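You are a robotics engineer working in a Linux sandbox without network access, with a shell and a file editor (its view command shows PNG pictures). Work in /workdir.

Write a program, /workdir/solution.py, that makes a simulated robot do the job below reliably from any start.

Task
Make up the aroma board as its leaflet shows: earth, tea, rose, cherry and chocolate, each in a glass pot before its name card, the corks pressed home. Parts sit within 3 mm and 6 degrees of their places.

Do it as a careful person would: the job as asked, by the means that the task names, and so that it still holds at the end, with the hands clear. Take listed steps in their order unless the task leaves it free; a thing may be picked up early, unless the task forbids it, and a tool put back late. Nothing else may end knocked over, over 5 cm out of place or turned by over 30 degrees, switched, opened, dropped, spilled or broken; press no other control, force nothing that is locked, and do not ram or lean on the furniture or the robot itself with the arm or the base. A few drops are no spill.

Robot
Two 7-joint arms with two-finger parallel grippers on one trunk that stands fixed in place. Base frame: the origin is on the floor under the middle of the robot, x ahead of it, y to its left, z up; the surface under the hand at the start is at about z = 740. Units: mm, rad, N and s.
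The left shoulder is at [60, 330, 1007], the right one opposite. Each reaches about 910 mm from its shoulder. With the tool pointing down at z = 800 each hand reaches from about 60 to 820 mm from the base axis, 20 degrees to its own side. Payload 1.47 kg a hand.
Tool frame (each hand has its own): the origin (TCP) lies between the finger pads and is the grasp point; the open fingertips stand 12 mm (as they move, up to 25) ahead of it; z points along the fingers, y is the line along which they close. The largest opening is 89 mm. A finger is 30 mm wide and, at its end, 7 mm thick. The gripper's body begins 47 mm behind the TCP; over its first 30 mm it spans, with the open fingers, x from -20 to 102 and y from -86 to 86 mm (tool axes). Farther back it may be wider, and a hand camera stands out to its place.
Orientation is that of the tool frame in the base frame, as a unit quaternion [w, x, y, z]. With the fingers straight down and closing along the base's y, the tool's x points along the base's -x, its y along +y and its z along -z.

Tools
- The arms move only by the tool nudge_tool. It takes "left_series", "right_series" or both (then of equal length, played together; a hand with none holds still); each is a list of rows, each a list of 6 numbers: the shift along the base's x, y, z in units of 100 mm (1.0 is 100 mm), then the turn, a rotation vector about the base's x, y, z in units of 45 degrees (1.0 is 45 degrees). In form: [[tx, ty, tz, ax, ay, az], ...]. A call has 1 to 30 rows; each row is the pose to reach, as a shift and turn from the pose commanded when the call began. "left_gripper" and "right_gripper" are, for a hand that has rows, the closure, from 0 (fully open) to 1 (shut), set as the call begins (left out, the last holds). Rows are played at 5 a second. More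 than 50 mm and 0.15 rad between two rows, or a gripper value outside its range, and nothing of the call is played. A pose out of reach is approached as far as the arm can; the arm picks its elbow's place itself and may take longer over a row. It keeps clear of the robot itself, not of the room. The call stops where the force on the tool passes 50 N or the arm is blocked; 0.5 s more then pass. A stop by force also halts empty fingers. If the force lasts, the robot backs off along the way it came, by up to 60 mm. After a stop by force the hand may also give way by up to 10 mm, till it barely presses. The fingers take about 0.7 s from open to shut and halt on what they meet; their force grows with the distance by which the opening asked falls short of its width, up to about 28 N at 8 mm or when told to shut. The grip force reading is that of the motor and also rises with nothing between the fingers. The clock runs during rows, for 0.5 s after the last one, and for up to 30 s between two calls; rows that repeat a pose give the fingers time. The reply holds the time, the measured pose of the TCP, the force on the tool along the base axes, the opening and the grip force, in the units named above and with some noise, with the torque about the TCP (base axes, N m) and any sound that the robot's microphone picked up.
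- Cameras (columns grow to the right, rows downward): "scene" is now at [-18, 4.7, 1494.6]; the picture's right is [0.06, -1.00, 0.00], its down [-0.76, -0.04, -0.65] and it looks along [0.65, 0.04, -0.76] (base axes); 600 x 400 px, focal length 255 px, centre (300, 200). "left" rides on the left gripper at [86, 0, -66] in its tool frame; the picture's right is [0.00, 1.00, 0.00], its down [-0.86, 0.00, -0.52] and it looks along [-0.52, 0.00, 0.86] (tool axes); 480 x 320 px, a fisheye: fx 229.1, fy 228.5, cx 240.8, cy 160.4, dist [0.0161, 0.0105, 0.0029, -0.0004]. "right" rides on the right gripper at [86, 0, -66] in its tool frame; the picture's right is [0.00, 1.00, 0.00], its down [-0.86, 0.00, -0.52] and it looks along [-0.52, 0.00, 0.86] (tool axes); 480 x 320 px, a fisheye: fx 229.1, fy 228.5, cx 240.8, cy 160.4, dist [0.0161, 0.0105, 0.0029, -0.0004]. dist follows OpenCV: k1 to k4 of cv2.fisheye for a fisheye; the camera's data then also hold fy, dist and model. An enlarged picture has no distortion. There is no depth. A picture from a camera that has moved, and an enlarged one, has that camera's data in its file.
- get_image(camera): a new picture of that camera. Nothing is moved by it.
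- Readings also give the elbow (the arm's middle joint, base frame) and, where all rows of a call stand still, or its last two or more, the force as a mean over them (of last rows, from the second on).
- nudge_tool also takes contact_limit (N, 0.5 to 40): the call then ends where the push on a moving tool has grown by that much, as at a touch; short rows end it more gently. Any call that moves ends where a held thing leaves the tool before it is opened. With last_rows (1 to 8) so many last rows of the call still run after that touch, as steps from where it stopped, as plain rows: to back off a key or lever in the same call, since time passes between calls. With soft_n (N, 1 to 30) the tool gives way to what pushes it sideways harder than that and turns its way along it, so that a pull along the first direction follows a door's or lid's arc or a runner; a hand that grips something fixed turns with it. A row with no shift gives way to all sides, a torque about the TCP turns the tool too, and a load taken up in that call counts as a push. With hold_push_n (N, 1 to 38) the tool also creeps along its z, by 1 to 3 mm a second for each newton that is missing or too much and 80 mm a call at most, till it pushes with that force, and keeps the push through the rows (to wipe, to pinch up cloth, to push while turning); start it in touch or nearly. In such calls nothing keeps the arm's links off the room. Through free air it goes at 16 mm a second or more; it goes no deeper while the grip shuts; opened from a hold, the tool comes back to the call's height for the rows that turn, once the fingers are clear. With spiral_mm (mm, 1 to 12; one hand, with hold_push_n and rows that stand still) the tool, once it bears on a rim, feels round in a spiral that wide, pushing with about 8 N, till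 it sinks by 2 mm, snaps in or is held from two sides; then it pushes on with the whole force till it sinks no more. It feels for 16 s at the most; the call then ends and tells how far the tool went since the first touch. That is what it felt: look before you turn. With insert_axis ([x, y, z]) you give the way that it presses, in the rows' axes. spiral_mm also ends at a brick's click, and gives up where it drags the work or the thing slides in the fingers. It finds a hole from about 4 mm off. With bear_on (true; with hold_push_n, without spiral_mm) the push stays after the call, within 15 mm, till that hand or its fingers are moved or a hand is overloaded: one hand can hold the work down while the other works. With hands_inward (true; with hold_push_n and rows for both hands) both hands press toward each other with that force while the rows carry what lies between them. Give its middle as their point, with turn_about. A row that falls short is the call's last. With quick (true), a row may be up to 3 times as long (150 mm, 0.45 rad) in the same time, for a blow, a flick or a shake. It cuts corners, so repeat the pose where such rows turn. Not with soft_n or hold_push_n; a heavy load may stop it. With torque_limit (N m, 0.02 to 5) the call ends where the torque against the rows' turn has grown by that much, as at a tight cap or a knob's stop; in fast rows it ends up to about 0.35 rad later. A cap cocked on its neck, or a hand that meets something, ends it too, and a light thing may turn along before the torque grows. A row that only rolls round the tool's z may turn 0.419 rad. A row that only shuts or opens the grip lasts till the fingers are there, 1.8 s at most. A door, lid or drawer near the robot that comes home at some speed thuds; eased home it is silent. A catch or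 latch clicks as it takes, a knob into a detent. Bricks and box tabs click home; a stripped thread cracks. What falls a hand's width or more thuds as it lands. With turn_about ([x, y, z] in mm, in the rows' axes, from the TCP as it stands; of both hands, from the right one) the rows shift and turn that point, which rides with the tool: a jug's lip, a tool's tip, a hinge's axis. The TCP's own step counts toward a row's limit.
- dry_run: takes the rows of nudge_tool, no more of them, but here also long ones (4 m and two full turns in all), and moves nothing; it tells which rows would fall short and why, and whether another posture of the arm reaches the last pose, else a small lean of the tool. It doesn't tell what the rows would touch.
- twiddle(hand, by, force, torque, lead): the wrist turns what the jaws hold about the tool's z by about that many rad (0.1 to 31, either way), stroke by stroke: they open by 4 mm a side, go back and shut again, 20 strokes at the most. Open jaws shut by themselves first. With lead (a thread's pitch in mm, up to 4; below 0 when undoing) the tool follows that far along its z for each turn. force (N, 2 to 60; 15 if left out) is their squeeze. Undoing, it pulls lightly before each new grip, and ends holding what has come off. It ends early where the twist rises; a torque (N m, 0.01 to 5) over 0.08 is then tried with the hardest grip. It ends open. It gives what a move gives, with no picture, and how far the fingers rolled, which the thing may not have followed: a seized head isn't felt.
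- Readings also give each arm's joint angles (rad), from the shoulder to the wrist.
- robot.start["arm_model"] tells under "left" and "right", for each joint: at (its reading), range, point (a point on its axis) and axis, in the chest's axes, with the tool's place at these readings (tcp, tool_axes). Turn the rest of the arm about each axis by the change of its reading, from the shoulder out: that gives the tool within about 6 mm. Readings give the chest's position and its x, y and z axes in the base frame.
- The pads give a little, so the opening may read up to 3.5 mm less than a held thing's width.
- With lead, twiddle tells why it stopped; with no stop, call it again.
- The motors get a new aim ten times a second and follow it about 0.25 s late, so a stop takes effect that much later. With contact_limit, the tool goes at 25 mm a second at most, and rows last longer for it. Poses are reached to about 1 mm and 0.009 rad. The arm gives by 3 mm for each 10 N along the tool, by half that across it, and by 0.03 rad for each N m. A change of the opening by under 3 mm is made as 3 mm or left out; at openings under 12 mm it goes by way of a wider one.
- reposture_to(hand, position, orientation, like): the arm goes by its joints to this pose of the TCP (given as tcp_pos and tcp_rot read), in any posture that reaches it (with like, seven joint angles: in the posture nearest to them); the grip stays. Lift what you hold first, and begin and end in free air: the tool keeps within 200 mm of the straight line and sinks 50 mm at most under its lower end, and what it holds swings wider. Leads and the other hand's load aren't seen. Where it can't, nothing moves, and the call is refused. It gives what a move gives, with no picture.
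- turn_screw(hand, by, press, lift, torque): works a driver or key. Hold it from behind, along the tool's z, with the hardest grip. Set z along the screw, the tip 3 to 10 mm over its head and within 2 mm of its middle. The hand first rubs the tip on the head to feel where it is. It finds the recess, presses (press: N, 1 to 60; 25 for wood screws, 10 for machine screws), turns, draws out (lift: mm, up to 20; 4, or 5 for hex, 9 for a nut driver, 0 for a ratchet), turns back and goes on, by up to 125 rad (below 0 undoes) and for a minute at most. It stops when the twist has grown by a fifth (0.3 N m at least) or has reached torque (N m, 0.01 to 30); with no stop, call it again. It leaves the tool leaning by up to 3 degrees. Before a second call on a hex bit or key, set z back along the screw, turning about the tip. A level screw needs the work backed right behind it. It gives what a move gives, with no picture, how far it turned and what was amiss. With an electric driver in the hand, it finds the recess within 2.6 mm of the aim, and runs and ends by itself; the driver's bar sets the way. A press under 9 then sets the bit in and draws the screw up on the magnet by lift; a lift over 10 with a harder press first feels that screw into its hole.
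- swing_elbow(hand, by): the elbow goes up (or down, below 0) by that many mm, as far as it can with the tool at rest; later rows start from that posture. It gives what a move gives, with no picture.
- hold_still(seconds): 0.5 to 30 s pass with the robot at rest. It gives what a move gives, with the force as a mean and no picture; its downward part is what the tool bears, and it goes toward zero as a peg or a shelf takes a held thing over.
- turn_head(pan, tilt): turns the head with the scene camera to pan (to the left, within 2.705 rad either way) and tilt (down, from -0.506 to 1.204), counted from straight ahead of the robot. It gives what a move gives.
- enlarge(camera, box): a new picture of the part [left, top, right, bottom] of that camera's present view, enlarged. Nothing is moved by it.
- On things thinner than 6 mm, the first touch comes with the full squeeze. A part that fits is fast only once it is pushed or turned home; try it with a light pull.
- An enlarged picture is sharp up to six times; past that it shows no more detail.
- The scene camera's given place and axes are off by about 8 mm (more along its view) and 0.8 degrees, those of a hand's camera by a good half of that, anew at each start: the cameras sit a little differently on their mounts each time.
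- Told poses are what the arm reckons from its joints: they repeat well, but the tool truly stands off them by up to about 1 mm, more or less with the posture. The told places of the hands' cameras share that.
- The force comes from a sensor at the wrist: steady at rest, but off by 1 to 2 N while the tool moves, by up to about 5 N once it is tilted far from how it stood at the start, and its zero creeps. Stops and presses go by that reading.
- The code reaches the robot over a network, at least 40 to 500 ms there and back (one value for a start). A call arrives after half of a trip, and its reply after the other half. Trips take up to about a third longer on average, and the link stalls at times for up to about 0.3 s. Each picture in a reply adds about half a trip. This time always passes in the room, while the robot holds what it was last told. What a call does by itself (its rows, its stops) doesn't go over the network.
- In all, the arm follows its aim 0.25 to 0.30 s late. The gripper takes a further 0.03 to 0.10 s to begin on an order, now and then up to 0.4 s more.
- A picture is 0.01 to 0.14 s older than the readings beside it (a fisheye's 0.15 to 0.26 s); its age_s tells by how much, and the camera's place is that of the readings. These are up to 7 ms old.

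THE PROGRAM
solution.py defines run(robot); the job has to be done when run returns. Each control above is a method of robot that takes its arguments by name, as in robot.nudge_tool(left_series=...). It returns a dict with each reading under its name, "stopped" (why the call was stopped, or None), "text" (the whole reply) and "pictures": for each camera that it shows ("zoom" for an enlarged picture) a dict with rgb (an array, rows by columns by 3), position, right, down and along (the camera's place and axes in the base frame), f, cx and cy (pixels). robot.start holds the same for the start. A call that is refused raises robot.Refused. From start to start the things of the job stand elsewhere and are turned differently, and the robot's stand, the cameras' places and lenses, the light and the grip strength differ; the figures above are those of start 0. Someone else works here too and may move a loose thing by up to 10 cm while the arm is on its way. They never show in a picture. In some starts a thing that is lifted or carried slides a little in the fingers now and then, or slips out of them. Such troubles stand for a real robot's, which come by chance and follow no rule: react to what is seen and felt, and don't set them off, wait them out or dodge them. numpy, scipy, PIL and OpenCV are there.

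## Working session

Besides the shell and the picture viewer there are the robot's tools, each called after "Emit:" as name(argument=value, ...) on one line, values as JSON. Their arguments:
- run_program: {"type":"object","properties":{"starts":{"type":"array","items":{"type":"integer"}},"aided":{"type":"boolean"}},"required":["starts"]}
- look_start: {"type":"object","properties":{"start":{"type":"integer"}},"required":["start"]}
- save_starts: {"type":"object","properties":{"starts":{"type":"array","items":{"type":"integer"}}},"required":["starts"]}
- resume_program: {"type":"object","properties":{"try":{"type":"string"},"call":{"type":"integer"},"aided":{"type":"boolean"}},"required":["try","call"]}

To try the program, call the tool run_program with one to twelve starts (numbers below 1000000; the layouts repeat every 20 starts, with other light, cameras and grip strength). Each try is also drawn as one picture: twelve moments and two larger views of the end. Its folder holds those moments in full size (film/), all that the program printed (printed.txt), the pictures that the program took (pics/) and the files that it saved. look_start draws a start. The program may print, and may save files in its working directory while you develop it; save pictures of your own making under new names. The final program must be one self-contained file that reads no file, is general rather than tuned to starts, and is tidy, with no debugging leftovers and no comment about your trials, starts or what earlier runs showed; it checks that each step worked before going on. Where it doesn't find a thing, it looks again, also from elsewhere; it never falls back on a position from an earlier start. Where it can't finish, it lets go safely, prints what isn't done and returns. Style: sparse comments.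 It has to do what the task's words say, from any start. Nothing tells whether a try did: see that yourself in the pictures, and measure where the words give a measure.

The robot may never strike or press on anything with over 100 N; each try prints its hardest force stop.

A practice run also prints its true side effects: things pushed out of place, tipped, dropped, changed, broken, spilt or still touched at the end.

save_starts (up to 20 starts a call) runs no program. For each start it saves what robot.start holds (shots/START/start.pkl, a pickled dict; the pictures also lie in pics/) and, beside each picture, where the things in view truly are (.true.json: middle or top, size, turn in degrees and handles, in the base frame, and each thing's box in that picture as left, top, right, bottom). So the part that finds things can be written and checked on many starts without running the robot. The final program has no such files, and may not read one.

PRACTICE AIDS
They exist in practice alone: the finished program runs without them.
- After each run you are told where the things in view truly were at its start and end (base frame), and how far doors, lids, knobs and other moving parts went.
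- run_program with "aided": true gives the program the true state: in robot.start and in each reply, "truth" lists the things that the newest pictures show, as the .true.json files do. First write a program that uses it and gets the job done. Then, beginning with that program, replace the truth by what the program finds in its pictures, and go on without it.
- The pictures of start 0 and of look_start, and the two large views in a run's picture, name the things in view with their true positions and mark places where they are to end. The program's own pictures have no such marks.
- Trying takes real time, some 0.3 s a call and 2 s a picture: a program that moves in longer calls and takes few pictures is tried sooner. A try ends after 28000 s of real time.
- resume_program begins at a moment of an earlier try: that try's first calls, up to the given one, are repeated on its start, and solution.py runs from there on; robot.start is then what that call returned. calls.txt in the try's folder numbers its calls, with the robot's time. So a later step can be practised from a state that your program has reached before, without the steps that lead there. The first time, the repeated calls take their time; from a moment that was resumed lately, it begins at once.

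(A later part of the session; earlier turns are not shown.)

View /workdir/runs/002_start1/pics/000_scene.png

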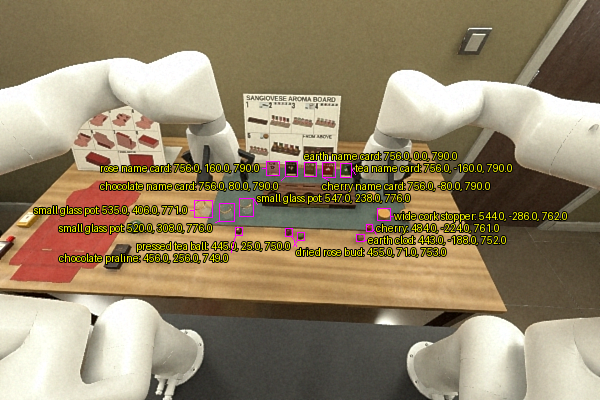

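```bash
cd /workdir; cat > summ.py <<'E'
import json,glob,pickle
for s in range(20):
    th={}
    for c in ['scene','left','right']:
        for t in json.load(open(f'shots/{s}/pics/000_{c}.true.json'))['things']:
            th[(t['name'],tuple(t['centre']))]=t
    d=pickle.load(open(f'shots/{s}/start.pkl','rb'))
    print('==',s,d['left_tcp_pos'],d['right_tcp_pos'],d['pictures']['scene']['position'])
    for k in sorted(th):
        t=th[k]; print('  ',t['name'],t['centre'],t['size'],t['yaw'],t['tilt'],t['foot_top_z'],{a:b for a,b in t.items() if a not in('name','centre','size','yaw','tilt','foot_top_z','box')} or '')
E
python summ.py | head -230
cat > solution.py <<'E'
import numpy as np
def run(robot):
    s=robot.start
    l=np.array(s['left_tcp_pos']); r=np.array(s['right_tcp_pos'])
    dl=np.array([300,520,1050])-l; dr=np.array([300,-520,1050])-r
    n=12
    R=robot.nudge_tool(left_series=[list(dl*(i+1)/n/100)+[0,0,0] for i in range(n)],right_series=[list(dr*(i+1)/n/100)+[0,0,0] for i in range(n)])
    print(R['text']); print(R.keys(), R['pictures'].keys())
    R=robot.get_image(camera='scene'); print(R['text'])
    R=robot.enlarge(camera='scene',box=[230,80,350,160]); print(R['text']); print({k:v for k,v in R['pictures']['zoom'].items() if k!='rgb'},R['pictures']['zoom']['rgb'].shape)
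    R=robot.enlarge(camera='scene',box=[240,140,360,220])
    R=robot.enlarge(camera='scene',box=[170,100,440,280])
E
```

```text
== 0 [403.4, 350.2, 1041.4] [389.9, -40.5, 1092.0] [ -18.     4.7 1494.6]
   cherry [416.0, 235.0, 751.0] [24.0, 23.0, 22.0] -69.0 102 [734.0, 768.0] 
   cherry name card [756.0, -30.0, 790.0] [50.0, 5.0, 80.0] -90.0 0 [750.0, 830.0] 
   chocolate name card [756.0, 130.0, 790.0] [50.0, 5.0, 80.0] -90.0 0 [750.0, 830.0] 
   chocolate praline [464.0, -32.0, 749.0] [24.0, 23.0, 19.0] -158.0 0 [740.0, 759.0] 
   dried rose bud [517.0, -129.0, 763.0] [24.0, 23.0, 27.0] 127.0 0 [750.0, 777.0] 
   earth clod [510.0, 14.0, 761.0] [26.0, 25.0, 23.0] -58.0 0 [750.0, 773.0] 
   earth name card [756.0, 50.0, 790.0] [50.0, 5.0, 80.0] -90.0 0 [750.0, 830.0] 
   pressed tea ball [494.0, 326.0, 760.0] [27.0, 26.0, 21.0] 100.0 0 [750.0, 771.0] 
   rose name card [756.0, 210.0, 790.0] [50.0, 5.0, 80.0] -90.0 0 [750.0, 830.0] 
   small glass pot [493.0, 110.0, 776.0] [46.0, 46.0, 52.0] -105.0 0 [750.0, 802.0] 
   small glass pot [509.0, 407.0, 776.0] [46.0, 46.0, 52.0] -73.0 0 [750.0, 802.0] 
   small glass pot [596.0, 336.0, 776.0] [46.0, 46.0, 52.0] 120.0 0 [750.0, 802.0] 
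   small glass pot [679.0, 406.0, 776.0] [46.0, 46.0, 52.0] -26.0 0 [750.0, 802.0] 
   small glass pot [796.0, 312.0, 776.0] [46.0, 46.0, 52.0] 30.0 0 [750.0, 802.0] 
   tea name card [756.0, -110.0, 790.0] [50.0, 5.0, 80.0] -90.0 0 [750.0, 830.0] 
   wide cork stopper [542.0, -364.0, 752.0] [47.0, 47.0, 24.0] 158.0 0 [740.0, 764.0] 
== 1 [409.3, 215.7, 1068.8] [428.7, -174.4, 1035.2] [ -18.3    5.3 1494.4]
   cherry [484.0, -224.0, 761.0] [24.0, 23.0, 22.0] -155.0 0 [750.0, 771.0] 
   cherry name card [756.0, -80.0, 790.0] [50.0, 5.0, 80.0] -90.0 0 [750.0, 830.0] 
   chocolate name card [756.0, 80.0, 790.0] [50.0, 5.0, 80.0] -90.0 0 [750.0, 830.0] 
   chocolate praline [456.0, 256.0, 749.0] [24.0, 23.0, 19.0] 83.0 0 [740.0, 759.0] 
   dried rose bud [455.0, 71.0, 753.0] [24.0, 23.0, 27.0] -168.0 0 [740.0, 767.0] 
   earth clod [443.0, -188.0, 752.0] [26.0, 25.0, 23.0] -111.0 136 [732.0, 773.0] 
   earth name card [756.0, 0.0, 790.0] [50.0, 5.0, 80.0] -90.0 0 [750.0, 830.0] 
   pressed tea ball [445.0, 25.0, 750.0] [27.0, 26.0, 21.0] 97.0 0 [740.0, 761.0] 
   rose name card [756.0, 160.0, 790.0] [50.0, 5.0, 80.0] -90.0 0 [750.0, 830.0] 
   small glass pot [520.0, 308.0, 776.0] [46.0, 46.0, 52.0] -98.0 0 [750.0, 802.0] 
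   small glass pot [535.0, 406.0, 771.0] [46.0, 46.0, 52.0] 168.0 17 [738.0, 804.0] 
   small glass pot [547.0, 238.0, 776.0] [46.0, 46.0, 52.0] -78.0 0 [750.0, 802.0] 
   small glass pot [751.0, 359.0, 776.0] [46.0, 46.0, 52.0] -170.0 0 [750.0, 802.0] 
   small glass pot [770.0, 280.0, 776.0] [46.0, 46.0, 52.0] 55.0 0 [750.0, 802.0] 
   tea name card [756.0, -160.0, 790.0] [50.0, 5.0, 80.0] -90.0 0 [750.0, 830.0] 
   wide cork stopper [544.0, -286.0, 762.0] [47.0, 47.0, 24.0] 22.0 0 [750.0, 774.0] 
== 2 [465.1, 262.2, 1025.0] [386.7, -62.6, 1086.8] [ -19.7    8.5 1492.6]
   cherry [512.0, -106.0, 761.0] [24.0, 23.0, 22.0] 40.0 0 [750.0, 771.0] 
   cherry name card [756.0, -80.0, 790.0] [50.0, 5.0, 80.0] -90.0 0 [750.0, 830.0] 
   chocolate name card [756.0, 80.0, 790.0] [50.0, 5.0, 80.0] -90.0 0 [750.0, 830.0] 
   chocolate praline [466.0, -209.0, 749.0] [24.0, 23.0, 19.0] -75.0 0 [740.0, 759.0] 
   dried rose bud [542.0, -162.0, 763.0] [24.0, 23.0, 27.0] 127.0 0 [750.0, 777.0] 
   earth clod [484.0, -7.0, 761.0] [26.0, 25.0, 23.0] -129.0 0 [750.0, 773.0] 
   earth name card [756.0, 0.0, 790.0] [50.0, 5.0, 80.0] -90.0 0 [750.0, 830.0] 
   pressed tea ball [452.0, 202.0, 750.0] [27.0, 26.0, 21.0] 140.0 0 [740.0, 761.0] 
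   rose name card [756.0, 160.0, 790.0] [50.0, 5.0, 80.0] -90.0 0 [750.0, 830.0] 
   small glass pot [491.0, 336.0, 776.0] [46.0, 46.0, 52.0] 62.0 0 [750.0, 802.0] 
   small glass pot [519.0, 191.0, 776.0] [46.0, 46.0, 52.0] -144.0 0 [750.0, 802.0] 
   small glass pot [612.0, 340.0, 776.0] [46.0, 46.0, 52.0] -65.0 0 [750.0, 802.0] 
   small glass pot [665.0, 262.0, 776.0] [46.0, 46.0, 52.0] -116.0 0 [750.0, 802.0] 
   small glass pot [748.0, 405.0, 771.0] [46.0, 46.0, 52.0] 122.0 18 [737.0, 805.0] 
   tea name card [756.0, -160.0, 790.0] [50.0, 5.0, 80.0] -90.0 0 [750.0, 830.0] 
   wide cork stopper [436.0, -130.0, 752.0] [47.0, 47.0, 24.0] 144.0 0 [740.0, 764.0] 
== 3 [401.2, 231.0, 1078.5] [384.7, -74.9, 1088.4] [ -18.9    3.2 1493.2]
   cherry [575.0, 259.0, 761.0] [24.0, 23.0, 22.0] 88.0 0 [750.0, 771.0] 
   cherry name card [756.0, -80.0, 790.0] [50.0, 5.0, 80.0] -90.0 0 [750.0, 830.0] 
   chocolate name card [756.0, 80.0, 790.0] [50.0, 5.0, 80.0] -90.0 0 [750.0, 830.0] 
   chocolate praline [521.0, 286.0, 759.0] [24.0, 23.0, 19.0] 30.0 0 [750.0, 769.0] 
   dried rose bud [502.0, -314.0, 763.0] [24.0, 23.0, 27.0] 117.0 0 [750.0, 777.0] 
   earth clod [547.0, -269.0, 761.0] [26.0, 25.0, 23.0] 8.0 0 [750.0, 773.0] 
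   earth name card [756.0, 0.0, 790.0] [50.0, 5.0, 80.0] -90.0 0 [750.0, 830.0] 
   pressed tea ball [520.0, 212.0, 760.0] [27.0, 26.0, 21.0] -124.0 0 [750.0, 771.0] 
   rose name card [756.0, 160.0, 790.0] [50.0, 5.0, 80.0] -90.0 0 [750.0, 830.0] 
   small glass pot [462.0, 122.0, 772.0] [46.0, 46.0, 52.0] -102.0 20 [738.0, 806.0] 
   small glass pot [510.0, 359.0, 776.0] [46.0, 46.0, 52.0] -131.0 0 [750.0, 802.0] 
   small glass pot [584.0, 335.0, 776.0] [46.0, 46.0, 52.0] -90.0 0 [750.0, 802.0] 
   small glass pot [658.0, 311.0, 776.0] [46.0, 46.0, 52.0] 0.0 0 [750.0, 802.0] 
   small glass pot [743.0, 310.0, 776.0] [46.0, 46.0, 52.0] -35.0 0 [750.0, 802.0] 
   tea name card [756.0, -160.0, 790.0] [50.0, 5.0, 80.0] -90.0 0 [750.0, 830.0] 
   wide cork stopper [463.0, -179.0, 757.0] [47.0, 47.0, 24.0] -171.0 19 [737.0, 777.0] 
== 4 [375.0, 271.6, 1078.2] [387.1, -59.2, 1074.4] [ -20.2    4.2 1491.7]
   cherry [526.0, 144.0, 761.0] [24.0, 23.0, 22.0] -44.0 0 [750.0, 771.0] 
   cherry name card [756.0, -30.0, 790.0] [50.0, 5.0, 80.0] -90.0 0 [750.0, 830.0] 
   chocolate name card [756.0, 130.0, 790.0] [50.0, 5.0, 80.0] -90.0 0 [750.0, 830.0] 
   chocolate praline [460.0, 340.0, 751.0] [24.0, 23.0, 19.0] -93.0 94 [739.0, 763.0] 
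   dried rose bud [545.0, -120.0, 763.0] [24.0, 23.0, 27.0] -37.0 0 [750.0, 777.0] 
   earth clod [516.0, 66.0, 761.0] [26.0, 25.0, 23.0] 19.0 0 [750.0, 773.0] 
   earth name card [756.0, 50.0, 790.0] [50.0, 5.0, 80.0] -90.0 0 [750.0, 830.0] 
   pressed tea ball [531.0, 301.0, 760.0] [27.0, 26.0, 21.0] -105.0 0 [750.0, 771.0] 
   rose name card [756.0, 210.0, 790.0] [50.0, 5.0, 80.0] -90.0 0 [750.0, 830.0] 
   small glass pot [446.0, 188.0, 766.0] [46.0, 46.0, 52.0] -12.0 0 [740.0, 792.0] 
   small glass pot [642.0, 419.0, 776.0] [46.0, 46.0, 52.0] 160.0 0 [750.0, 802.0] 
   small glass pot [650.0, 280.0, 776.0] [46.0, 46.0, 52.0] -21.0 0 [750.0, 802.0] 
   small glass pot [714.0, 450.0, 772.0] [46.0, 46.0, 52.0] -13.0 23 [737.0, 807.0] 
   small glass pot [802.0, 359.0, 776.0] [46.0, 46.0, 52.0] 155.0 0 [750.0, 802.0] 
   tea name card [756.0, -110.0, 790.0] [50.0, 5.0, 80.0] -90.0 0 [750.0, 830.0] 
   wide cork stopper [472.0, -100.0, 760.0] [47.0, 47.0, 24.0] 165.0 38 [733.0, 787.0] 
== 5 [425.2, 265.3, 1036.5] [435.5, -157.1, 1003.5] [-1.8700e+01 -1.3000e+00  1.4935e+03]
   cherry [515.0, 192.0, 761.0] [24.0, 23.0, 22.0] -30.0 0 [750.0, 771.0] 
   cherry name card [756.0, -80.0, 790.0] [50.0, 5.0, 80.0] -90.0 0 [750.0, 830.0] 
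   chocolate name card [756.0, 80.0, 790.0] [50.0, 5.0, 80.0] -90.0 0 [750.0, 830.0] 
   chocolate praline [455.0, -38.0, 749.0] [24.0, 23.0, 19.0] -154.0 0 [740.0, 759.0] 
   dried rose bud [483.0, 135.0, 763.0] [24.0, 23.0, 27.0] 156.0 0 [750.0, 777.0] 
   earth clod [501.0, -94.0, 761.0] [26.0, 25.0, 23.0] 136.0 0 [750.0, 773.0] 
   earth name card [756.0, 0.0, 790.0] [50.0, 5.0, 80.0] -90.0 0 [750.0, 830.0] 
   pressed tea ball [444.0, -110.0, 750.0] [27.0, 26.0, 21.0] 7.0 0 [740.0, 761.0] 
   rose name card [756.0, 160.0, 790.0] [50.0, 5.0, 80.0] -90.0 0 [750.0, 830.0] 
   small glass pot [450.0, 262.0, 766.0] [46.0, 46.0, 52.0] -13.0 0 [740.0, 792.0] 
   small glass pot [490.0, 367.0, 776.0] [46.0, 46.0, 52.0] 92.0 0 [750.0, 802.0] 
   small glass pot [613.0, 270.0, 776.0] [46.0, 46.0, 52.0] 100.0 0 [750.0, 802.0] 
   small glass pot [671.0, 384.0, 776.0] [46.0, 46.0, 52.0] 157.0 0 [750.0, 802.0] 
   small glass pot [764.0, 288.0, 776.0] [46.0, 46.0, 52.0] 20.0 0 [750.0, 802.0] 
   tea name card [756.0, -160.0, 790.0] [50.0, 5.0, 80.0] -90.0 0 [750.0, 830.0] 
   wide cork stopper [470.0, -232.0, 759.0] [47.0, 47.0, 24.0] 83.0 28 [736.0, 782.0] 
== 6 [464.2, 269.5, 1041.1] [443.0, -134.1, 1016.6] [ -18.7    5.9 1493.7]
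   cherry [461.0, 6.0, 751.0] [24.0, 23.0, 22.0] -109.0 0 [740.0, 761.0] 
   cherry name card [756.0, -30.0, 790.0] [50.0, 5.0, 80.0] -90.0 0 [750.0, 830.0] 
   chocolate name card [756.0, 130.0, 790.0] [50.0, 5.0, 80.0] -90.0 0 [750.0, 830.0] 
   chocolate praline [466.0, -238.0, 749.0] [24.0, 23.0, 19.0] -71.0 0 [740.0, 759.0] 
   dried rose bud [523.0, 53.0, 763.0] [24.0, 23.0, 27.0] -167.0 0 [750.0, 777.0] 
   earth clod [456.0, -142.0, 751.0] [26.0, 25.0, 23.0] 139.0 0 [740.0, 763.0] 
   earth name card [756.0, 50.0, 790.0] [50.0, 5.0, 80.0] -90.0 0 [750.0, 830.0] 
   pressed tea ball [435.0, 166.0, 750.0] [27.0, 26.0, 21.0] -150.0 0 [740.0, 761.0] 
   rose name card [756.0, 210.0, 790.0] [50.0, 5.0, 80.0] -90.0 0 [750.0, 830.0] 
   small glass pot [518.0, 145.0, 776.0] [46.0, 46.0, 52.0] 52.0 0 [750.0, 802.0] 
   small glass pot [520.0, 455.0, 771.0] [46.0, 46.0, 52.0] -168.0 17 [738.0, 804.0] 
   small glass pot [629.0, 279.0, 776.0] [46.0, 46.0, 52.0] -22.0 0 [750.0, 802.0] 
   small glass pot [643.0, 358.0, 776.0] [46.0, 46.0, 52.0] -110.0 0 [750.0, 802.0] 
   small glass pot [758.0, 284.0, 776.0] [46.0, 46.0, 52.0] 105.0 0 [750.0, 802.0] 
   tea name card [756.0, -110.0, 790.0] [50.0, 5.0, 80.0] -90.0 0 [750.0, 830.0] 
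   wide cork stopper [579.0, -194.0, 762.0] [47.0, 47.0, 24.0] 25.0 0 [750.0, 774.0] 
== 7 [500.8, 411.7, 1007.9] [462.2, -27.0, 1102.5] [ -18.6    4.2 1493.7]
   cherry [544.0, 13.0, 761.0] [24.0, 23.0, 22.0] -161.0 0 [750.0, 771.0] 
   cherry name card [756.0, 20.0, 790.0] [50.0, 5.0, 80.0] -90.0 0 [750.0, 830.0] 
   chocolate name card [756.0, 180.0, 790.0] [50.0, 5.0, 80.0] -90.0 0 [750.0, 830.0] 
   chocolate praline [430.0, 242.0, 749.0] [24.0, 23.0, 19.0] -85.0 0 [740.0, 759.0] 
   dried rose bud [486.0, 217.0, 763.0] [24.0, 23.0, 27.0] 147.0 0 [750.0, 777.0] 
   earth clod [435.0, -78.0, 751.0] [26.0, 25.0, 23.0] 21.0 0 [740.0, 763.0] 
   earth name card [756.0, 100.0, 790.0] [50.0, 5.0, 80.0] -90.0 0 [750.0, 830.0] 
   pressed tea ball [494.0, 281.0, 760.0] [27.0, 26.0, 21.0] 113.0 0 [750.0, 771.0] 
   rose name card [756.0, 260.0, 790.0] [50.0, 5.0, 80.0] -90.0 0 [750.0, 830.0] 
   small glass pot [486.0, 365.0, 776.0] [46.0, 46.0, 52.0] 11.0 0 [750.0, 802.0] 
   small glass pot [654.0, 504.0, 771.0] [46.0, 46.0, 52.0] -10.0 18 [738.0, 804.0] 
   small glass pot [678.0, 414.0, 776.0] [46.0, 46.0, 52.0] 83.0 0 [750.0, 802.0] 
   small glass pot [754.0, 429.0, 776.0] [46.0, 46.0, 52.0] -42.0 0 [750.0, 802.0] 
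   small glass pot [779.0, 354.0, 776.0] [46.0, 46.0, 52.0] 164.0 0 [750.0, 802.0] 
   tea name card [756.0, -60.0, 790.0] [50.0, 5.0, 80.0] -90.0 0 [750.0, 830.0] 
   wide cork stopper [440.0, -14.0, 752.0] [47.0, 47.0, 24.0] 16.0 0 [740.0, 764.0] 
== 8 [358.8, 292.1, 1099.7] [385.4, -68.3, 1095.1] [ -18.8    4.8 1493.4]
   cherry [443.0, 99.0, 751.0] [24.0, 23.0, 22.0] 55.0 0 [740.0, 761.0] 
   cherry name card [756.0, 20.0, 790.0] [50.0, 5.0, 80.0] -90.0 0 [750.0, 830.0] 
   chocolate name card [756.0, 180.0, 790.0] [50.0, 5.0, 80.0] -90.0 0 [750.0, 830.0] 
   chocolate praline [444.0, -132.0, 749.0] [24.0, 23.0, 19.0] -58.0 0 [740.0, 759.0] 
   dried rose bud [455.0, -30.0, 751.0] [24.0, 23.0, 27.0] -90.0 99 [738.0, 764.0] 
   earth clod [428.0, -30.0, 751.0] [26.0, 25.0, 23.0] 108.0 0 [740.0, 763.0] 
   earth name card [756.0, 100.0, 790.0] [50.0, 5.0, 80.0] -90.0 0 [750.0, 830.0] 
   pressed tea ball [521.0, 79.0, 760.0] [27.0, 26.0, 21.0] -147.0 0 [750.0, 771.0] 
   rose name card [756.0, 260.0, 790.0] [50.0, 5.0, 80.0] -90.0 0 [750.0, 830.0] 
   small glass pot [444.0, 203.0, 766.0] [46.0, 46.0, 52.0] 43.0 0 [740.0, 792.0] 
   small glass pot [488.0, 406.0, 776.0] [46.0, 46.0, 52.0] 72.0 0 [750.0, 802.0] 
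   small glass pot [584.0, 435.0, 776.0] [46.0, 46.0, 52.0] -90.0 0 [750.0, 802.0] 
   small glass pot [675.0, 506.0, 771.0] [46.0, 46.0, 52.0] 138.0 17 [737.0, 805.0] 
   small glass pot [765.0, 452.0, 776.0] [46.0, 46.0, 52.0] 22.0 0 [750.0, 802.0] 
   tea name card [756.0, -60.0, 790.0] [50.0, 5.0, 80.0] -90.0 0 [750.0, 830.0] 
   wide cork stopper [519.0, 149.0, 762.0] [47.0, 47.0, 24.0] 12.0 0 [750.0, 774.0] 
== 9 [382.8, 81.3, 1056.4] [443.6, -294.7, 1035.6] [ -20.1  -19.  1494.6]
   cherry [480.0, -453.0, 761.0] [24.0, 23.0, 22.0] 97.0 0 [750.0, 771.0] 
   cherry name card [756.0, -280.0, 790.0] [50.0, 5.0, 80.0] -90.0 0 [750.0, 830.0] 
   chocolate name card [756.0, -120.0, 790.0] [50.0, 5.0, 80.0] -90.0 0 [750.0, 830.0] 
   chocolate praline [492.0, -539.0, 759.0] [24.0, 23.0, 19.0] -130.0 0 [750.0, 769.0] 
   dried rose bud [438.0, -115.0, 753.0] [24.0, 23.0, 27.0] 55.0 0 [740.0, 767.0] 
   earth clod [533.0, -99.0, 761.0] [26.0, 25.0, 23.0] -136.0 0 [750.0, 773.0] 
   earth name card [756.0, -200.0, 790.0] [50.0, 5.0, 80.0] -90.0 0 [750.0, 830.0] 
   pressed tea ball [484.0, -113.0, 760.0] [27.0, 26.0, 21.0] -100.0 0 [750.0, 771.0] 
   rose name card [756.0, -40.0, 790.0] [50.0, 5.0, 80.0] -90.0 0 [750.0, 830.0] 
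   small glass pot [496.0, 0.0, 776.0] [46.0, 46.0, 52.0] 23.0 0 [750.0, 802.0] 
   small glass pot [510.0, 183.0, 776.0] [46.0, 46.0, 52.0] 180.0 0 [750.0, 802.0] 
   small glass pot [667.0, 38.0, 776.0] [46.0, 46.0, 52.0] -165.0 0 [750.0, 802.0] 
   small glass pot [749.0, 134.0, 776.0] [46.0, 46.0, 52.0] 36.0 0 [750.0, 802.0] 
   small glass pot [767.0, 47.0, 776.0] [46.0, 46.0, 52.0] 128.0 0 [750.0, 802.0] 
   tea name card [756.0, -360.0, 790.0] [50.0, 5.0, 80.0] -90.0 0 [750.0, 830.0] 
   wide cork stopper [430.0, -175.0, 752.0] [47.0, 47.0, 24.0] -88.0 0 [740.0, 764.0] 
== 10 [402.4, 228.9, 1072.2] [446.9, -122.8, 1018.9] [ -19.2   -4.1 1492.9]
   cherry [504.0, -170.0, 761.0] [24.0, 23.0, 22.0] 100.0 0 [750.0, 771.0] 
   cherry name card [756.0, -80.0, 790.0] [50.0, 5.0, 80.0] -90.0 0 [750.0, 830.0] 
   chocolate name card [756.0, 80.0, 790.0] [50.0, 5.0, 80.0] -90.0 0 [750.0, 830.0] 
   chocolate praline [485.0, -3.0, 759.0] [24.0, 23.0, 19.0] -127.0 0 [750.0, 769.0] 
   dried rose bud [431.0, -5.0, 753.0] [24.0, 23.0, 27.0] 89.0 0 [740.0, 767.0] 
   earth clod [508.0, -218.0, 761.0] [26.0, 25.0, 23.0] 8.0 0 [750.0, 773.0] 
   earth name card [756.0, 0.0, 790.0] [50.0, 5.0, 80.0] -90.0 0 [750.0, 830.0] 
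   pressed tea ball [447.0, 107.0, 750.0] [27.0, 26.0, 21.0] 31.0 0 [740.0, 761.0] 
   rose name card [756.0, 160.0, 790.0] [50.0, 5.0, 80.0] -90.0 0 [750.0, 830.0] 
   small glass pot [487.0, 364.0, 776.0] [46.0, 46.0, 52.0] 173.0 0 [750.0, 802.0] 
   small glass pot [516.0, 142.0, 776.0] [46.0, 46.0, 52.0] -9.0 0 [750.0, 802.0] 
   small glass pot [603.0, 403.0, 771.0] [46.0, 46.0, 52.0] 54.0 19 [736.0, 806.0] 
   small glass pot [734.0, 352.0, 776.0] [46.0, 46.0, 52.0] -78.0 0 [750.0, 802.0] 
   small glass pot [755.0, 232.0, 776.0] [46.0, 46.0, 52.0] -119.0 0 [750.0, 802.0] 
   tea name card [756.0, -160.0, 790.0] [50.0, 5.0, 80.0] -90.0 0 [750.0, 830.0] 
   wide cork stopper [503.0, -372.0, 762.0] [47.0, 47.0, 24.0] 109.0 0 [750.0, 774.0] 
== 11 [458.5, 273.3, 1016.3] [446.3, -123.8, 1042.5] [ -18.4    4.8 1494. ]
   cherry [460.0, 52.0, 751.0] [24.0, 23.0, 22.0] -18.0 0 [740.0, 761.0] 
   cherry name card [756.0, -80.0, 790.0] [50.0, 5.0, 80.0] -90.0 0 [750.0, 830.0] 
   chocolate name card [756.0, 80.0, 790.0] [50.0, 5.0, 80.0] -90.0 0 [750.0, 830.0] 
   chocolate praline [458.0, 155.0, 749.0] [24.0, 23.0, 19.0] -37.0 0 [740.0, 759.0] 
   dried rose bud [461.0, -230.0, 753.0] [24.0, 23.0, 27.0] 94.0 0 [740.0, 767.0] 
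   earth clod [538.0, -190.0, 761.0] [26.0, 25.0, 23.0] 132.0 0 [750.0, 773.0] 
   earth name card [756.0, 0.0, 790.0] [50.0, 5.0, 80.0] -90.0 0 [750.0, 830.0] 
   pressed tea ball [574.0, 277.0, 760.0] [27.0, 26.0, 21.0] -122.0 0 [750.0, 771.0] 
   rose name card [756.0, 160.0, 790.0] [50.0, 5.0, 80.0] -90.0 0 [750.0, 830.0] 
   small glass pot [454.0, 256.0, 770.0] [46.0, 46.0, 52.0] -156.0 14 [738.0, 803.0] 
   small glass pot [487.0, 357.0, 776.0] [46.0, 46.0, 52.0] 66.0 0 [750.0, 802.0] 
   small glass pot [574.0, 356.0, 776.0] [46.0, 46.0, 52.0] 96.0 0 [750.0, 802.0] 
   small glass pot [661.0, 384.0, 776.0] [46.0, 46.0, 52.0] -180.0 0 [750.0, 802.0] 
   small glass pot [746.0, 298.0, 776.0] [46.0, 46.0, 52.0] -154.0 0 [750.0, 802.0] 
   tea name card [756.0, -160.0, 790.0] [50.0, 5.0, 80.0] -90.0 0 [750.0, 830.0] 
   wide cork stopper [485.0, -295.0, 762.0] [47.0, 47.0, 24.0] 127.0 0 [750.0, 774.0] 
== 12 [396.4, 239.0, 1073.9] [445.7, -120.8, 1037.7] [ -17.8    3.7 1494.8]
   cherry [438.0, 39.0, 751.0] [24.0, 23.0, 22.0] -125.0 0 [740.0, 761.0] 
   cherry name card [756.0, -80.0, 790.0] [50.0, 5.0, 80.0] -90.0 0 [750.0, 830.0] 
   chocolate name card [756.0, 80.0, 790.0] [50.0, 5.0, 80.0] -90.0 0 [750.0, 830.0] 
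   chocolate praline [452.0, -113.0, 749.0] [24.0, 23.0, 19.0] 43.0 0 [740.0, 759.0] 
   dried rose bud [507.0, 57.0, 763.0] [24.0, 23.0, 27.0] -11.0 0 [750.0, 777.0] 
   earth clod [433.0, 109.0, 751.0] [26.0, 25.0, 23.0] -123.0 180 [740.0, 763.0] 
   earth name card [756.0, 0.0, 790.0] [50.0, 5.0, 80.0] -90.0 0 [750.0, 830.0] 
   pressed tea ball [532.0, 186.0, 760.0] [27.0, 26.0, 21.0] 149.0 0 [750.0, 771.0] 
   rose name card [756.0, 160.0, 790.0] [50.0, 5.0, 80.0] -90.0 0 [750.0, 830.0] 
   small glass pot [480.0, 265.0, 776.0] [46.0, 46.0, 52.0] -10.0 0 [750.0, 802.0] 
   small glass pot [550.0, 402.0, 772.0] [46.0, 46.0, 52.0] 146.0 20 [736.0, 807.0] 
   small glass pot [624.0, 247.0, 776.0] [46.0, 46.0, 52.0] 105.0 0 [750.0, 802.0] 
   small glass pot [762.0, 249.0, 776.0] [46.0, 46.0, 52.0] 59.0 0 [750.0, 802.0] 
   small glass pot [785.0, 333.0, 776.0] [46.0, 46.0, 52.0] 143.0 0 [750.0, 802.0] 
   tea name card [756.0, -160.0, 790.0] [50.0, 5.0, 80.0] -90.0 0 [750.0, 830.0] 
   wide cork stopper [505.0, -242.0, 762.0] [47.0, 47.0, 24.0] 92.0 0 [750.0, 774.0] 
== 13 [443.6, 132.4, 1030.5] [423.1, -249.6, 1102.8] [ -18.2    1.8 1494.3]
   cherry [544.0, -57.0, 761.0] [24.0, 23.0, 22.0] 68.0 0 [750.0, 771.0] 
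   cherry name card [756.0, -180.0, 790.0] [50.0, 5.0, 80.0] -90.0 0 [750.0, 830.0] 
   chocolate name card [756.0, -20.0, 790.0] [50.0, 5.0, 80.0] -90.0 0 [750.0, 830.0] 
   chocolate praline [462.0, -349.0, 749.0] [24.0, 23.0, 19.0] 108.0 0 [740.0, 759.0] 
   dried rose bud [434.0, -224.0, 753.0] [24.0, 23.0, 27.0] -93.0 0 [740.0, 767.0] 
   earth clod [463.0, 24.0, 751.0] [26.0, 25.0, 23.0] 131.0 0 [740.0, 763.0] 
   earth name card [756.0, -100.0, 790.0] [50.0, 5.0, 80.0] -90.0 0 [750.0, 830.0] 
   pressed tea ball [449.0, -33.0, 750.0] [27.0, 26.0, 21.0] -128.0 0 [740.0, 761.0] Exception ignored on flushing sys.stdout:
BrokenPipeError: [Errno 32] Broken pipe
```

Emit:
run_program(starts=[0])

```text
start 0: the program ran to its end; ended at 5 s after 5 calls; force stops 0; side effects: none; picture: runs/003_start0/film.png
truly, at the start (base frame, mm): small glass pot middle [493.0, 110.0, 776.0], turned -105.0 degrees; earth clod middle [510.0, 14.0, 761.0], turned -58.0 degrees; earth name card middle [756.0, 50.0, 790.0], turned -90.0 degrees; small glass pot middle [596.0, 336.0, 776.0], turned 120.0 degrees; pressed tea ball middle [494.0, 326.0, 760.0], turned 100.0 degrees; tea name card middle [756.0, -110.0, 790.0], turned -90.0 degrees; small glass pot middle [679.0, 406.0, 776.0], turned -26.0 degrees; dried rose bud middle [517.0, -129.0, 763.0], turned 127.0 degrees; rose name card middle [756.0, 210.0, 790.0], turned -90.0 degrees; small glass pot middle [796.0, 312.0, 776.0], turned 30.0 degrees; cherry middle [416.0, 235.0, 751.0], turned -69.0 degrees; cherry name card middle [756.0, -30.0, 790.0], turned -90.0 degrees; small glass pot middle [509.0, 407.0, 776.0], turned -73.0 degrees; chocolate praline middle [464.0, -32.0, 749.0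], turned -158.0 degrees; chocolate name card middle [756.0, 130.0, 790.0], turned -90.0 degrees; wide cork stopper middle [542.0, -364.0, 752.0], turned 158.0 degrees
truly, at the end (base frame, mm): small glass pot middle [493.0, 110.0, 776.0], turned -105.0 degrees; earth clod middle [510.0, 14.0, 761.0], turned -58.0 degrees; earth name card middle [756.0, 50.0, 790.0], turned -90.0 degrees; small glass pot middle [596.0, 336.0, 776.0], turned 120.0 degrees; pressed tea ball middle [494.0, 326.0, 760.0], turned 100.0 degrees; tea name card middle [756.0, -110.0, 790.0], turned -90.0 degrees; small glass pot middle [679.0, 406.0, 776.0], turned -26.0 degrees; dried rose bud middle [517.0, -129.0, 763.0], turned 127.0 degrees; rose name card middle [756.0, 210.0, 790.0], turned -90.0 degrees; small glass pot middle [796.0, 312.0, 776.0], turned 30.0 degrees; cherry middle [416.0, 235.0, 751.0], turned -69.0 degrees; cherry name card middle [756.0, -30.0, 790.0], turned -90.0 degrees; small glass pot middle [509.0, 407.0, 776.0], turned -73.0 degrees; chocolate praline middle [464.0, -32.0, 749.0], turned -158.0 degrees; chocolate name card middle [756.0, 130.0, 790.0], turned -90.0 degrees; wide cork stopper middle [542.0, -364.0, 752.0], turned 158.0 degrees
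time_s: 3.3
left_tcp_pos: [299.5, 520.0, 1050.2]
left_tcp_rot: [0.002, 0.0, 1.0, -0.002]
left_wrist_force: [0.2, 0.2, 0.0]
left_wrist_torque: [-0.02, 0.03, 0.0]
left_gripper_width: 88.8
left_grasp_force: 0.0
left_joint angles: [-1.197, -0.654, 0.382, 2.332, 0.236, 1.435, 2.22]
left_elbow: [26.9, 193.0, 1269.0]
right_tcp_pos: [299.7, -520.3, 1049.5]
right_tcp_rot: [0.0, 0.0, 1.0, 0.001]
right_wrist_force: [-0.1, 0.0, -0.1]
right_wrist_torque: [0.0, -0.02, 0.01]
right_gripper_width: 88.8
right_grasp_force: 0.2
right_joint angles: [0.855, -1.244, -0.791, 2.25, -0.789, 1.894, -2.909]
right_elbow: [-86.1, -554.9, 1136.0]
left joints allow a turn about the tool's z of: [6.283, -2.094]
right joints allow a turn about the tool's z of: [6.283, -0.698]
chest position: [0.1, 0.2, 1007.0]
chest axes: [[1.0, 0.0, 0.0], [0.0, 1.0, 0.0], [0.0, 0.0, 1.0]]
head pan, tilt: [0.056, 0.866]
dict_keys(['stopped', 'text', 'time_s', 'left_tcp_pos', 'left_tcp_rot', 'left_wrist_force', 'left_wrist_torque', 'left_gripper_width', 'left_grasp_force', 'left_joint angles', 'left_elbow', 'right_tcp_pos', 'right_tcp_rot', 'right_wrist_force', 'right_wrist_torque', 'right_gripper_width', 'right_grasp_force', 'right_joint angles', 'right_elbow', "left joints allow a turn about the tool's z of", "right joints allow a turn about the tool's z of", 'chest position', 'chest axes', 'head pan, tilt', 'pictures']) dict_keys([])
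taken
5.00 times; it has an f, cx and cy of its own
{'position': array([ -18. ,    4.7, 1494.6]), 'right': array([ 0.0565, -0.9984,  0.    ]), 'down': array([-0.7608, -0.0431, -0.6475]), 'along': array([ 0.6465,  0.0366, -0.762 ]), 'f': 1274.6, 'cx': 350.0, 'cy': 600.0, 'age_s': 0.041} (400, 600, 3)
```

```bash
cd /workdir; ls -R runs/003_start0; cat runs/003_start0/calls.txt; python summ.py | tail -125 | grep -v "name card"
```

```text
runs/003_start0:
calls.txt
film
film.png
pics
printed.txt
solution.py

runs/003_start0/film:
00_0s.png
01_0s.png
02_0s.png
03_4s.png
04_4s.png
05_4s.png
06_4s.png
07_4s.png
08_4s.png
09_5s.png
10_5s.png
11_5s.png

runs/003_start0/pics:
000_left.json
000_left.png
000_right.json
000_right.png
000_scene.json
000_scene.png
002_scene.json
002_scene.png
003_zoom.json
003_zoom.png
004_zoom.json
004_zoom.png
005_zoom.json
005_zoom.png
1 3.3 s nudge_tool
2 3.5 s get_image
3 3.9 s enlarge
4 4.2 s enlarge
5 4.6 s enlarge
   small glass pot [550.0, 402.0, 772.0] [46.0, 46.0, 52.0] 146.0 20 [736.0, 807.0] 
   small glass pot [624.0, 247.0, 776.0] [46.0, 46.0, 52.0] 105.0 0 [750.0, 802.0] 
   small glass pot [762.0, 249.0, 776.0] [46.0, 46.0, 52.0] 59.0 0 [750.0, 802.0] 
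   small glass pot [785.0, 333.0, 776.0] [46.0, 46.0, 52.0] 143.0 0 [750.0, 802.0] 
   wide cork stopper [505.0, -242.0, 762.0] [47.0, 47.0, 24.0] 92.0 0 [750.0, 774.0] 
== 13 [443.6, 132.4, 1030.5] [423.1, -249.6, 1102.8] [ -18.2    1.8 1494.3]
   cherry [544.0, -57.0, 761.0] [24.0, 23.0, 22.0] 68.0 0 [750.0, 771.0] 
   chocolate praline [462.0, -349.0, 749.0] [24.0, 23.0, 19.0] 108.0 0 [740.0, 759.0] 
   dried rose bud [434.0, -224.0, 753.0] [24.0, 23.0, 27.0] -93.0 0 [740.0, 767.0] 
   earth clod [463.0, 24.0, 751.0] [26.0, 25.0, 23.0] 131.0 0 [740.0, 763.0] 
   pressed tea ball [449.0, -33.0, 750.0] [27.0, 26.0, 21.0] -128.0 0 [740.0, 761.0] 
   small glass pot [487.0, -100.0, 776.0] [46.0, 46.0, 52.0] -20.0 0 [750.0, 802.0] 
   small glass pot [511.0, 222.0, 776.0] [46.0, 46.0, 52.0] 15.0 0 [750.0, 802.0] 
   small glass pot [553.0, 302.0, 772.0] [46.0, 46.0, 52.0] -178.0 19 [739.0, 804.0] 
   small glass pot [682.0, 135.0, 776.0] [46.0, 46.0, 52.0] 143.0 0 [750.0, 802.0] 
   small glass pot [725.0, 220.0, 776.0] [46.0, 46.0, 52.0] -94.0 0 [750.0, 802.0] 
   wide cork stopper [522.0, -324.0, 762.0] [47.0, 47.0, 24.0] -90.0 0 [750.0, 774.0] 
== 14 [451.5, 340.7, 1013.2] [473.6, -131.2, 1037.6] [ -19.1    3.3 1493. ]
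   cherry [485.0, -40.0, 761.0] [24.0, 23.0, 22.0] -3.0 0 [750.0, 771.0] 
   chocolate praline [450.0, -109.0, 749.0] [24.0, 23.0, 19.0] -171.0 0 [740.0, 759.0] 
   dried rose bud [508.0, -103.0, 763.0] [24.0, 23.0, 27.0] -51.0 0 [750.0, 777.0] 
   earth clod [446.0, 79.0, 752.0] [26.0, 25.0, 23.0] -57.0 136 [732.0, 773.0] 
   pressed tea ball [463.0, 145.0, 750.0] [27.0, 26.0, 21.0] -171.0 0 [740.0, 761.0] 
   small glass pot [496.0, 274.0, 776.0] [46.0, 46.0, 52.0] 27.0 0 [750.0, 802.0] 
   small glass pot [608.0, 399.0, 772.0] [46.0, 46.0, 52.0] 126.0 25 [735.0, 809.0] 
   small glass pot [629.0, 255.0, 776.0] [46.0, 46.0, 52.0] -90.0 0 [750.0, 802.0] 
   small glass pot [693.0, 334.0, 776.0] [46.0, 46.0, 52.0] -89.0 0 [750.0, 802.0] 
   small glass pot [759.0, 348.0, 776.0] [46.0, 46.0, 52.0] 93.0 0 [750.0, 802.0] 
   wide cork stopper [468.0, -256.0, 758.0] [47.0, 47.0, 24.0] 10.0 25 [736.0, 781.0] 
== 15 [566.8, 344.0, 1035.6] [458.2, -63.2, 1018.4] [ -18.1    2.6 1494.4]
   cherry [461.0, 369.0, 751.0] [24.0, 23.0, 22.0] -132.0 0 [740.0, 761.0] 
   chocolate praline [485.0, -142.0, 759.0] [24.0, 23.0, 19.0] 58.0 0 [750.0, 769.0] 
   dried rose bud [482.0, 12.0, 763.0] [24.0, 23.0, 27.0] 94.0 0 [750.0, 777.0] 
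   earth clod [494.0, -86.0, 761.0] [26.0, 25.0, 23.0] -144.0 0 [750.0, 773.0] 
   pressed tea ball [462.0, 149.0, 750.0] [27.0, 26.0, 21.0] 135.0 0 [740.0, 761.0] 
   small glass pot [488.0, 272.0, 776.0] [46.0, 46.0, 52.0] -69.0 0 [750.0, 802.0] 
   small glass pot [569.0, 425.0, 776.0] [46.0, 46.0, 52.0] 81.0 0 [750.0, 802.0] 
   small glass pot [606.0, 344.0, 776.0] [46.0, 46.0, 52.0] 62.0 0 [750.0, 802.0] 
   small glass pot [736.0, 438.0, 776.0] [46.0, 46.0, 52.0] -99.0 0 [750.0, 802.0] 
   small glass pot [782.0, 367.0, 776.0] [46.0, 46.0, 52.0] -178.0 0 [750.0, 802.0] 
   wide cork stopper [493.0, -244.0, 762.0] [47.0, 47.0, 24.0] -99.0 0 [750.0, 774.0] 
== 16 [438.0, 150.2, 1065.7] [416.8, -201.0, 1059.5] [ -22.6  -19.1 1491.3]
   cherry [491.0, -83.0, 761.0] [24.0, 23.0, 22.0] 131.0 0 [750.0, 771.0] 
   chocolate praline [464.0, 80.0, 749.0] [24.0, 23.0, 19.0] -70.0 0 [740.0, 759.0] 
   dried rose bud [484.0, -377.0, 763.0] [24.0, 23.0, 27.0] -48.0 0 [750.0, 777.0] 
   earth clod [524.0, 2.0, 761.0] [26.0, 25.0, 23.0] -89.0 0 [750.0, 773.0] 
   pressed tea ball [427.0, 132.0, 752.0] [27.0, 26.0, 21.0] -146.0 113 [732.0, 771.0] 
   small glass pot [455.0, -1.0, 766.0] [46.0, 46.0, 52.0] 139.0 0 [740.0, 792.0] 
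   small glass pot [604.0, 247.0, 776.0] [46.0, 46.0, 52.0] 59.0 0 [750.0, 802.0] 
   small glass pot [629.0, 155.0, 776.0] [46.0, 46.0, 52.0] -90.0 0 [750.0, 802.0] 
   small glass pot [706.0, 247.0, 776.0] [46.0, 46.0, 52.0] 152.0 0 [750.0, 802.0] 
   small glass pot [741.0, 146.0, 776.0] [46.0, 46.0, 52.0] -30.0 0 [750.0, 802.0] 
   wide cork stopper [552.0, -514.0, 752.0] [47.0, 47.0, 24.0] -49.0 0 [740.0, 764.0] 
== 17 [428.7, 174.5, 1037.5] [433.0, -163.2, 1005.1] [ -19.3   -8.1 1493.2]
   cherry [481.0, -186.0, 761.0] [24.0, 23.0, 22.0] -86.0 0 [750.0, 771.0] 
   chocolate praline [541.0, -39.0, 759.0] [24.0, 23.0, 19.0] 18.0 0 [750.0, 769.0] 
   dried rose bud [439.0, -210.0, 753.0] [24.0, 23.0, 27.0] 93.0 0 [740.0, 767.0] 
   earth clod [446.0, 154.0, 752.0] [26.0, 25.0, 23.0] -149.0 136 [733.0, 772.0] 
   pressed tea ball [459.0, -8.0, 750.0] [27.0, 26.0, 21.0] -33.0 0 [740.0, 761.0] 
   small glass pot [435.0, 55.0, 763.0] [46.0, 46.0, 52.0] -91.0 90 [736.0, 790.0] 
   small glass pot [510.0, 349.0, 776.0] [46.0, 46.0, 52.0] -89.0 0 [750.0, 802.0] 
   small glass pot [592.0, 266.0, 776.0] [46.0, 46.0, 52.0] -36.0 0 [750.0, 802.0] 
   small glass pot [727.0, 244.0, 776.0] [46.0, 46.0, 52.0] -4.0 0 [750.0, 802.0] 
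   small glass pot [752.0, 342.0, 776.0] [46.0, 46.0, 52.0] 145.0 0 [750.0, 802.0] 
   wide cork stopper [455.0, -67.0, 752.0] [47.0, 47.0, 24.0] -103.0 0 [740.0, 764.0] 
== 18 [435.4, 156.8, 1038.7] [430.5, -171.0, 1043.4] [ -19.     4.5 1493.3]
   cherry [491.0, -238.0, 761.0] [24.0, 23.0, 22.0] -17.0 0 [750.0, 771.0] 
   chocolate praline [489.0, 217.0, 759.0] [24.0, 23.0, 19.0] 102.0 0 [750.0, 769.0] 
   dried rose bud [425.0, 2.0, 753.0] [24.0, 23.0, 27.0] 1.0 0 [740.0, 767.0] 
   earth clod [450.0, -5.0, 752.0] [26.0, 25.0, 23.0] 59.0 136 [732.0, 773.0] 
   pressed tea ball [429.0, -124.0, 750.0] [27.0, 26.0, 21.0] 40.0 0 [740.0, 761.0] 
   small glass pot [427.0, 123.0, 766.0] [46.0, 46.0, 52.0] -152.0 0 [740.0, 792.0] 
   small glass pot [542.0, 378.0, 776.0] [46.0, 46.0, 52.0] -53.0 0 [750.0, 802.0] 
   small glass pot [595.0, 277.0, 776.0] [46.0, 46.0, 52.0] 147.0 0 [750.0, 802.0] 
   small glass pot [699.0, 374.0, 776.0] [46.0, 46.0, 52.0] -107.0 0 [750.0, 802.0] 
   small glass pot [779.0, 327.0, 776.0] [46.0, 46.0, 52.0] 39.0 0 [750.0, 802.0] 
   wide cork stopper [544.0, -255.0, 762.0] [47.0, 47.0, 24.0] -90.0 0 [750.0, 774.0] 
== 19 [392.4, 246.0, 1096.3] [364.5, -143.3, 1079.8] [ -19.6   -8.8 1492.9]
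   cherry [560.0, 235.0, 761.0] [24.0, 23.0, 22.0] 130.0 0 [750.0, 771.0] 
   chocolate praline [523.0, -170.0, 759.0] [24.0, 23.0, 19.0] -164.0 0 [750.0, 769.0] 
   dried rose bud [464.0, -122.0, 753.0] [24.0, 23.0, 27.0] -46.0 0 [740.0, 767.0] 
   earth clod [427.0, -50.0, 751.0] [26.0, 25.0, 23.0] -39.0 0 [740.0, 763.0] 
   pressed tea ball [465.0, 114.0, 750.0] [27.0, 26.0, 21.0] -79.0 0 [740.0, 761.0] 
   small glass pot [464.0, 180.0, 772.0] [46.0, 46.0, 52.0] 103.0 22 [737.0, 806.0] 
   small glass pot [495.0, 332.0, 776.0] [46.0, 46.0, 52.0] 65.0 0 [750.0, 802.0] 
   small glass pot [614.0, 318.0, 776.0] [46.0, 46.0, 52.0] 102.0 0 [750.0, 802.0] 
   small glass pot [616.0, 248.0, 776.0] [46.0, 46.0, 52.0] -179.0 0 [750.0, 802.0] 
   small glass pot [715.0, 360.0, 776.0] [46.0, 46.0, 52.0] -153.0 0 [750.0, 802.0] 
   wide cork stopper [504.0, -267.0, 762.0] [47.0, 47.0, 24.0] 175.0 0 [750.0, 774.0] 
```

View /workdir/runs/003_start0/film.png

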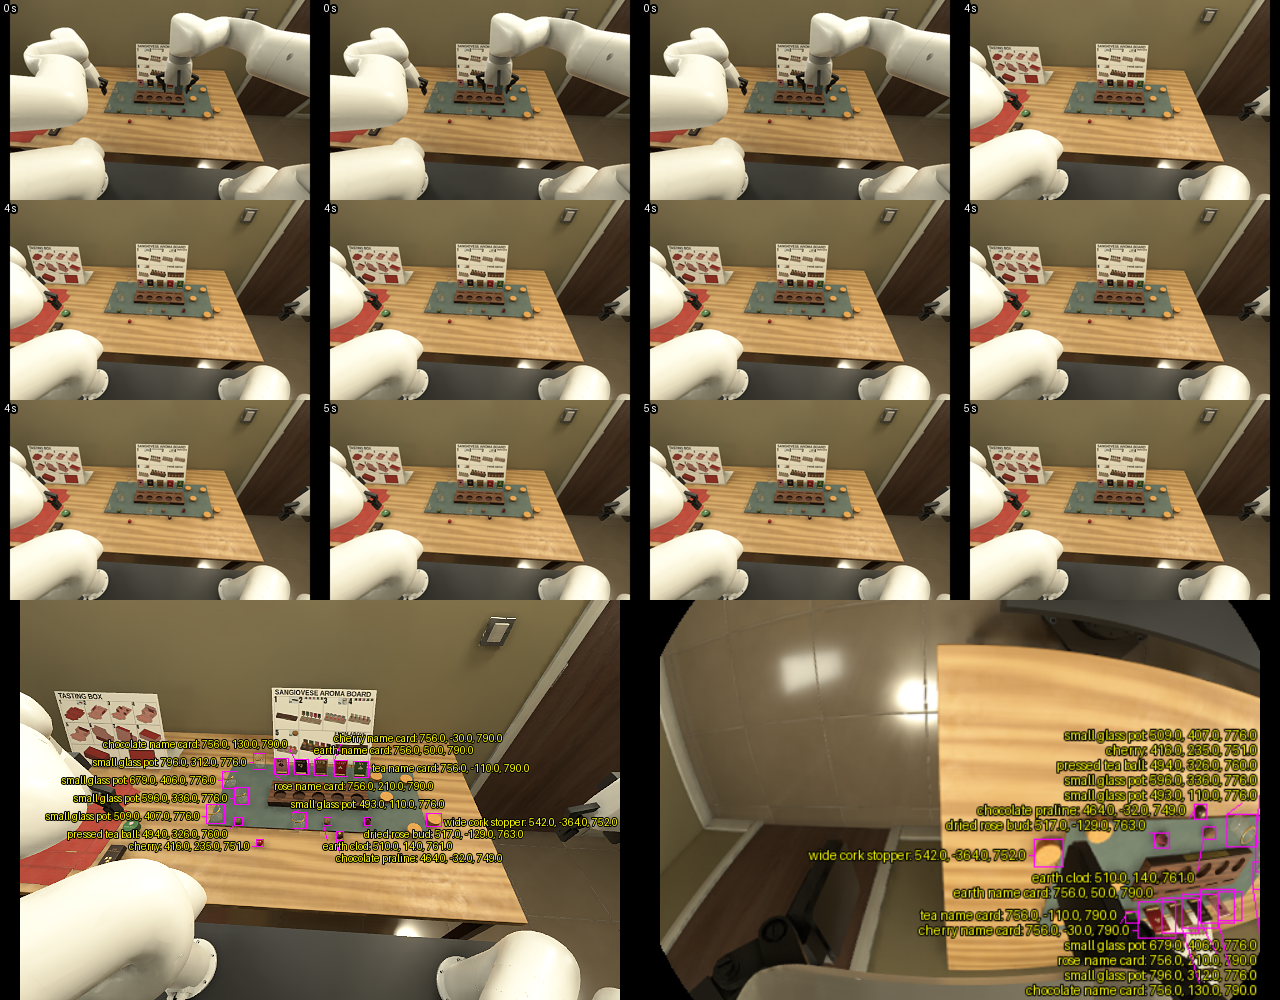

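View /workdir/runs/003_start0/pics/003_zoom.png

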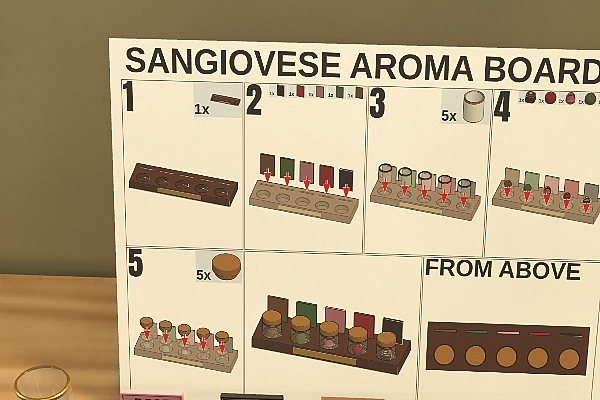

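View /workdir/runs/003_start0/pics/004_zoom.png

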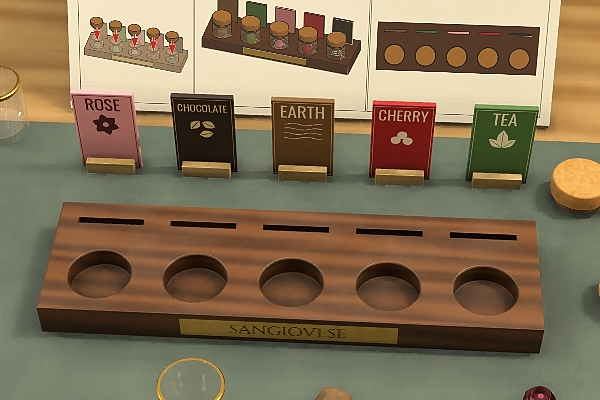

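View /workdir/runs/003_start0/pics/005_zoom.png

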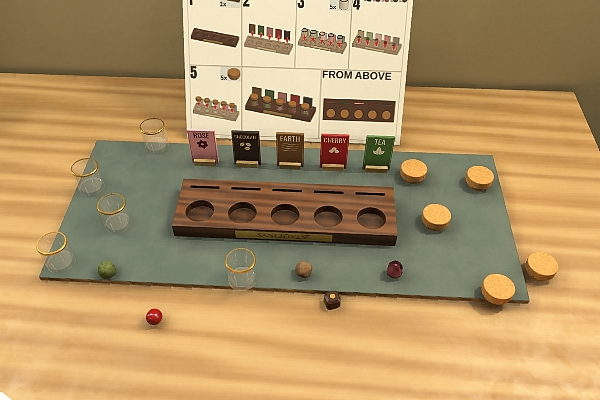

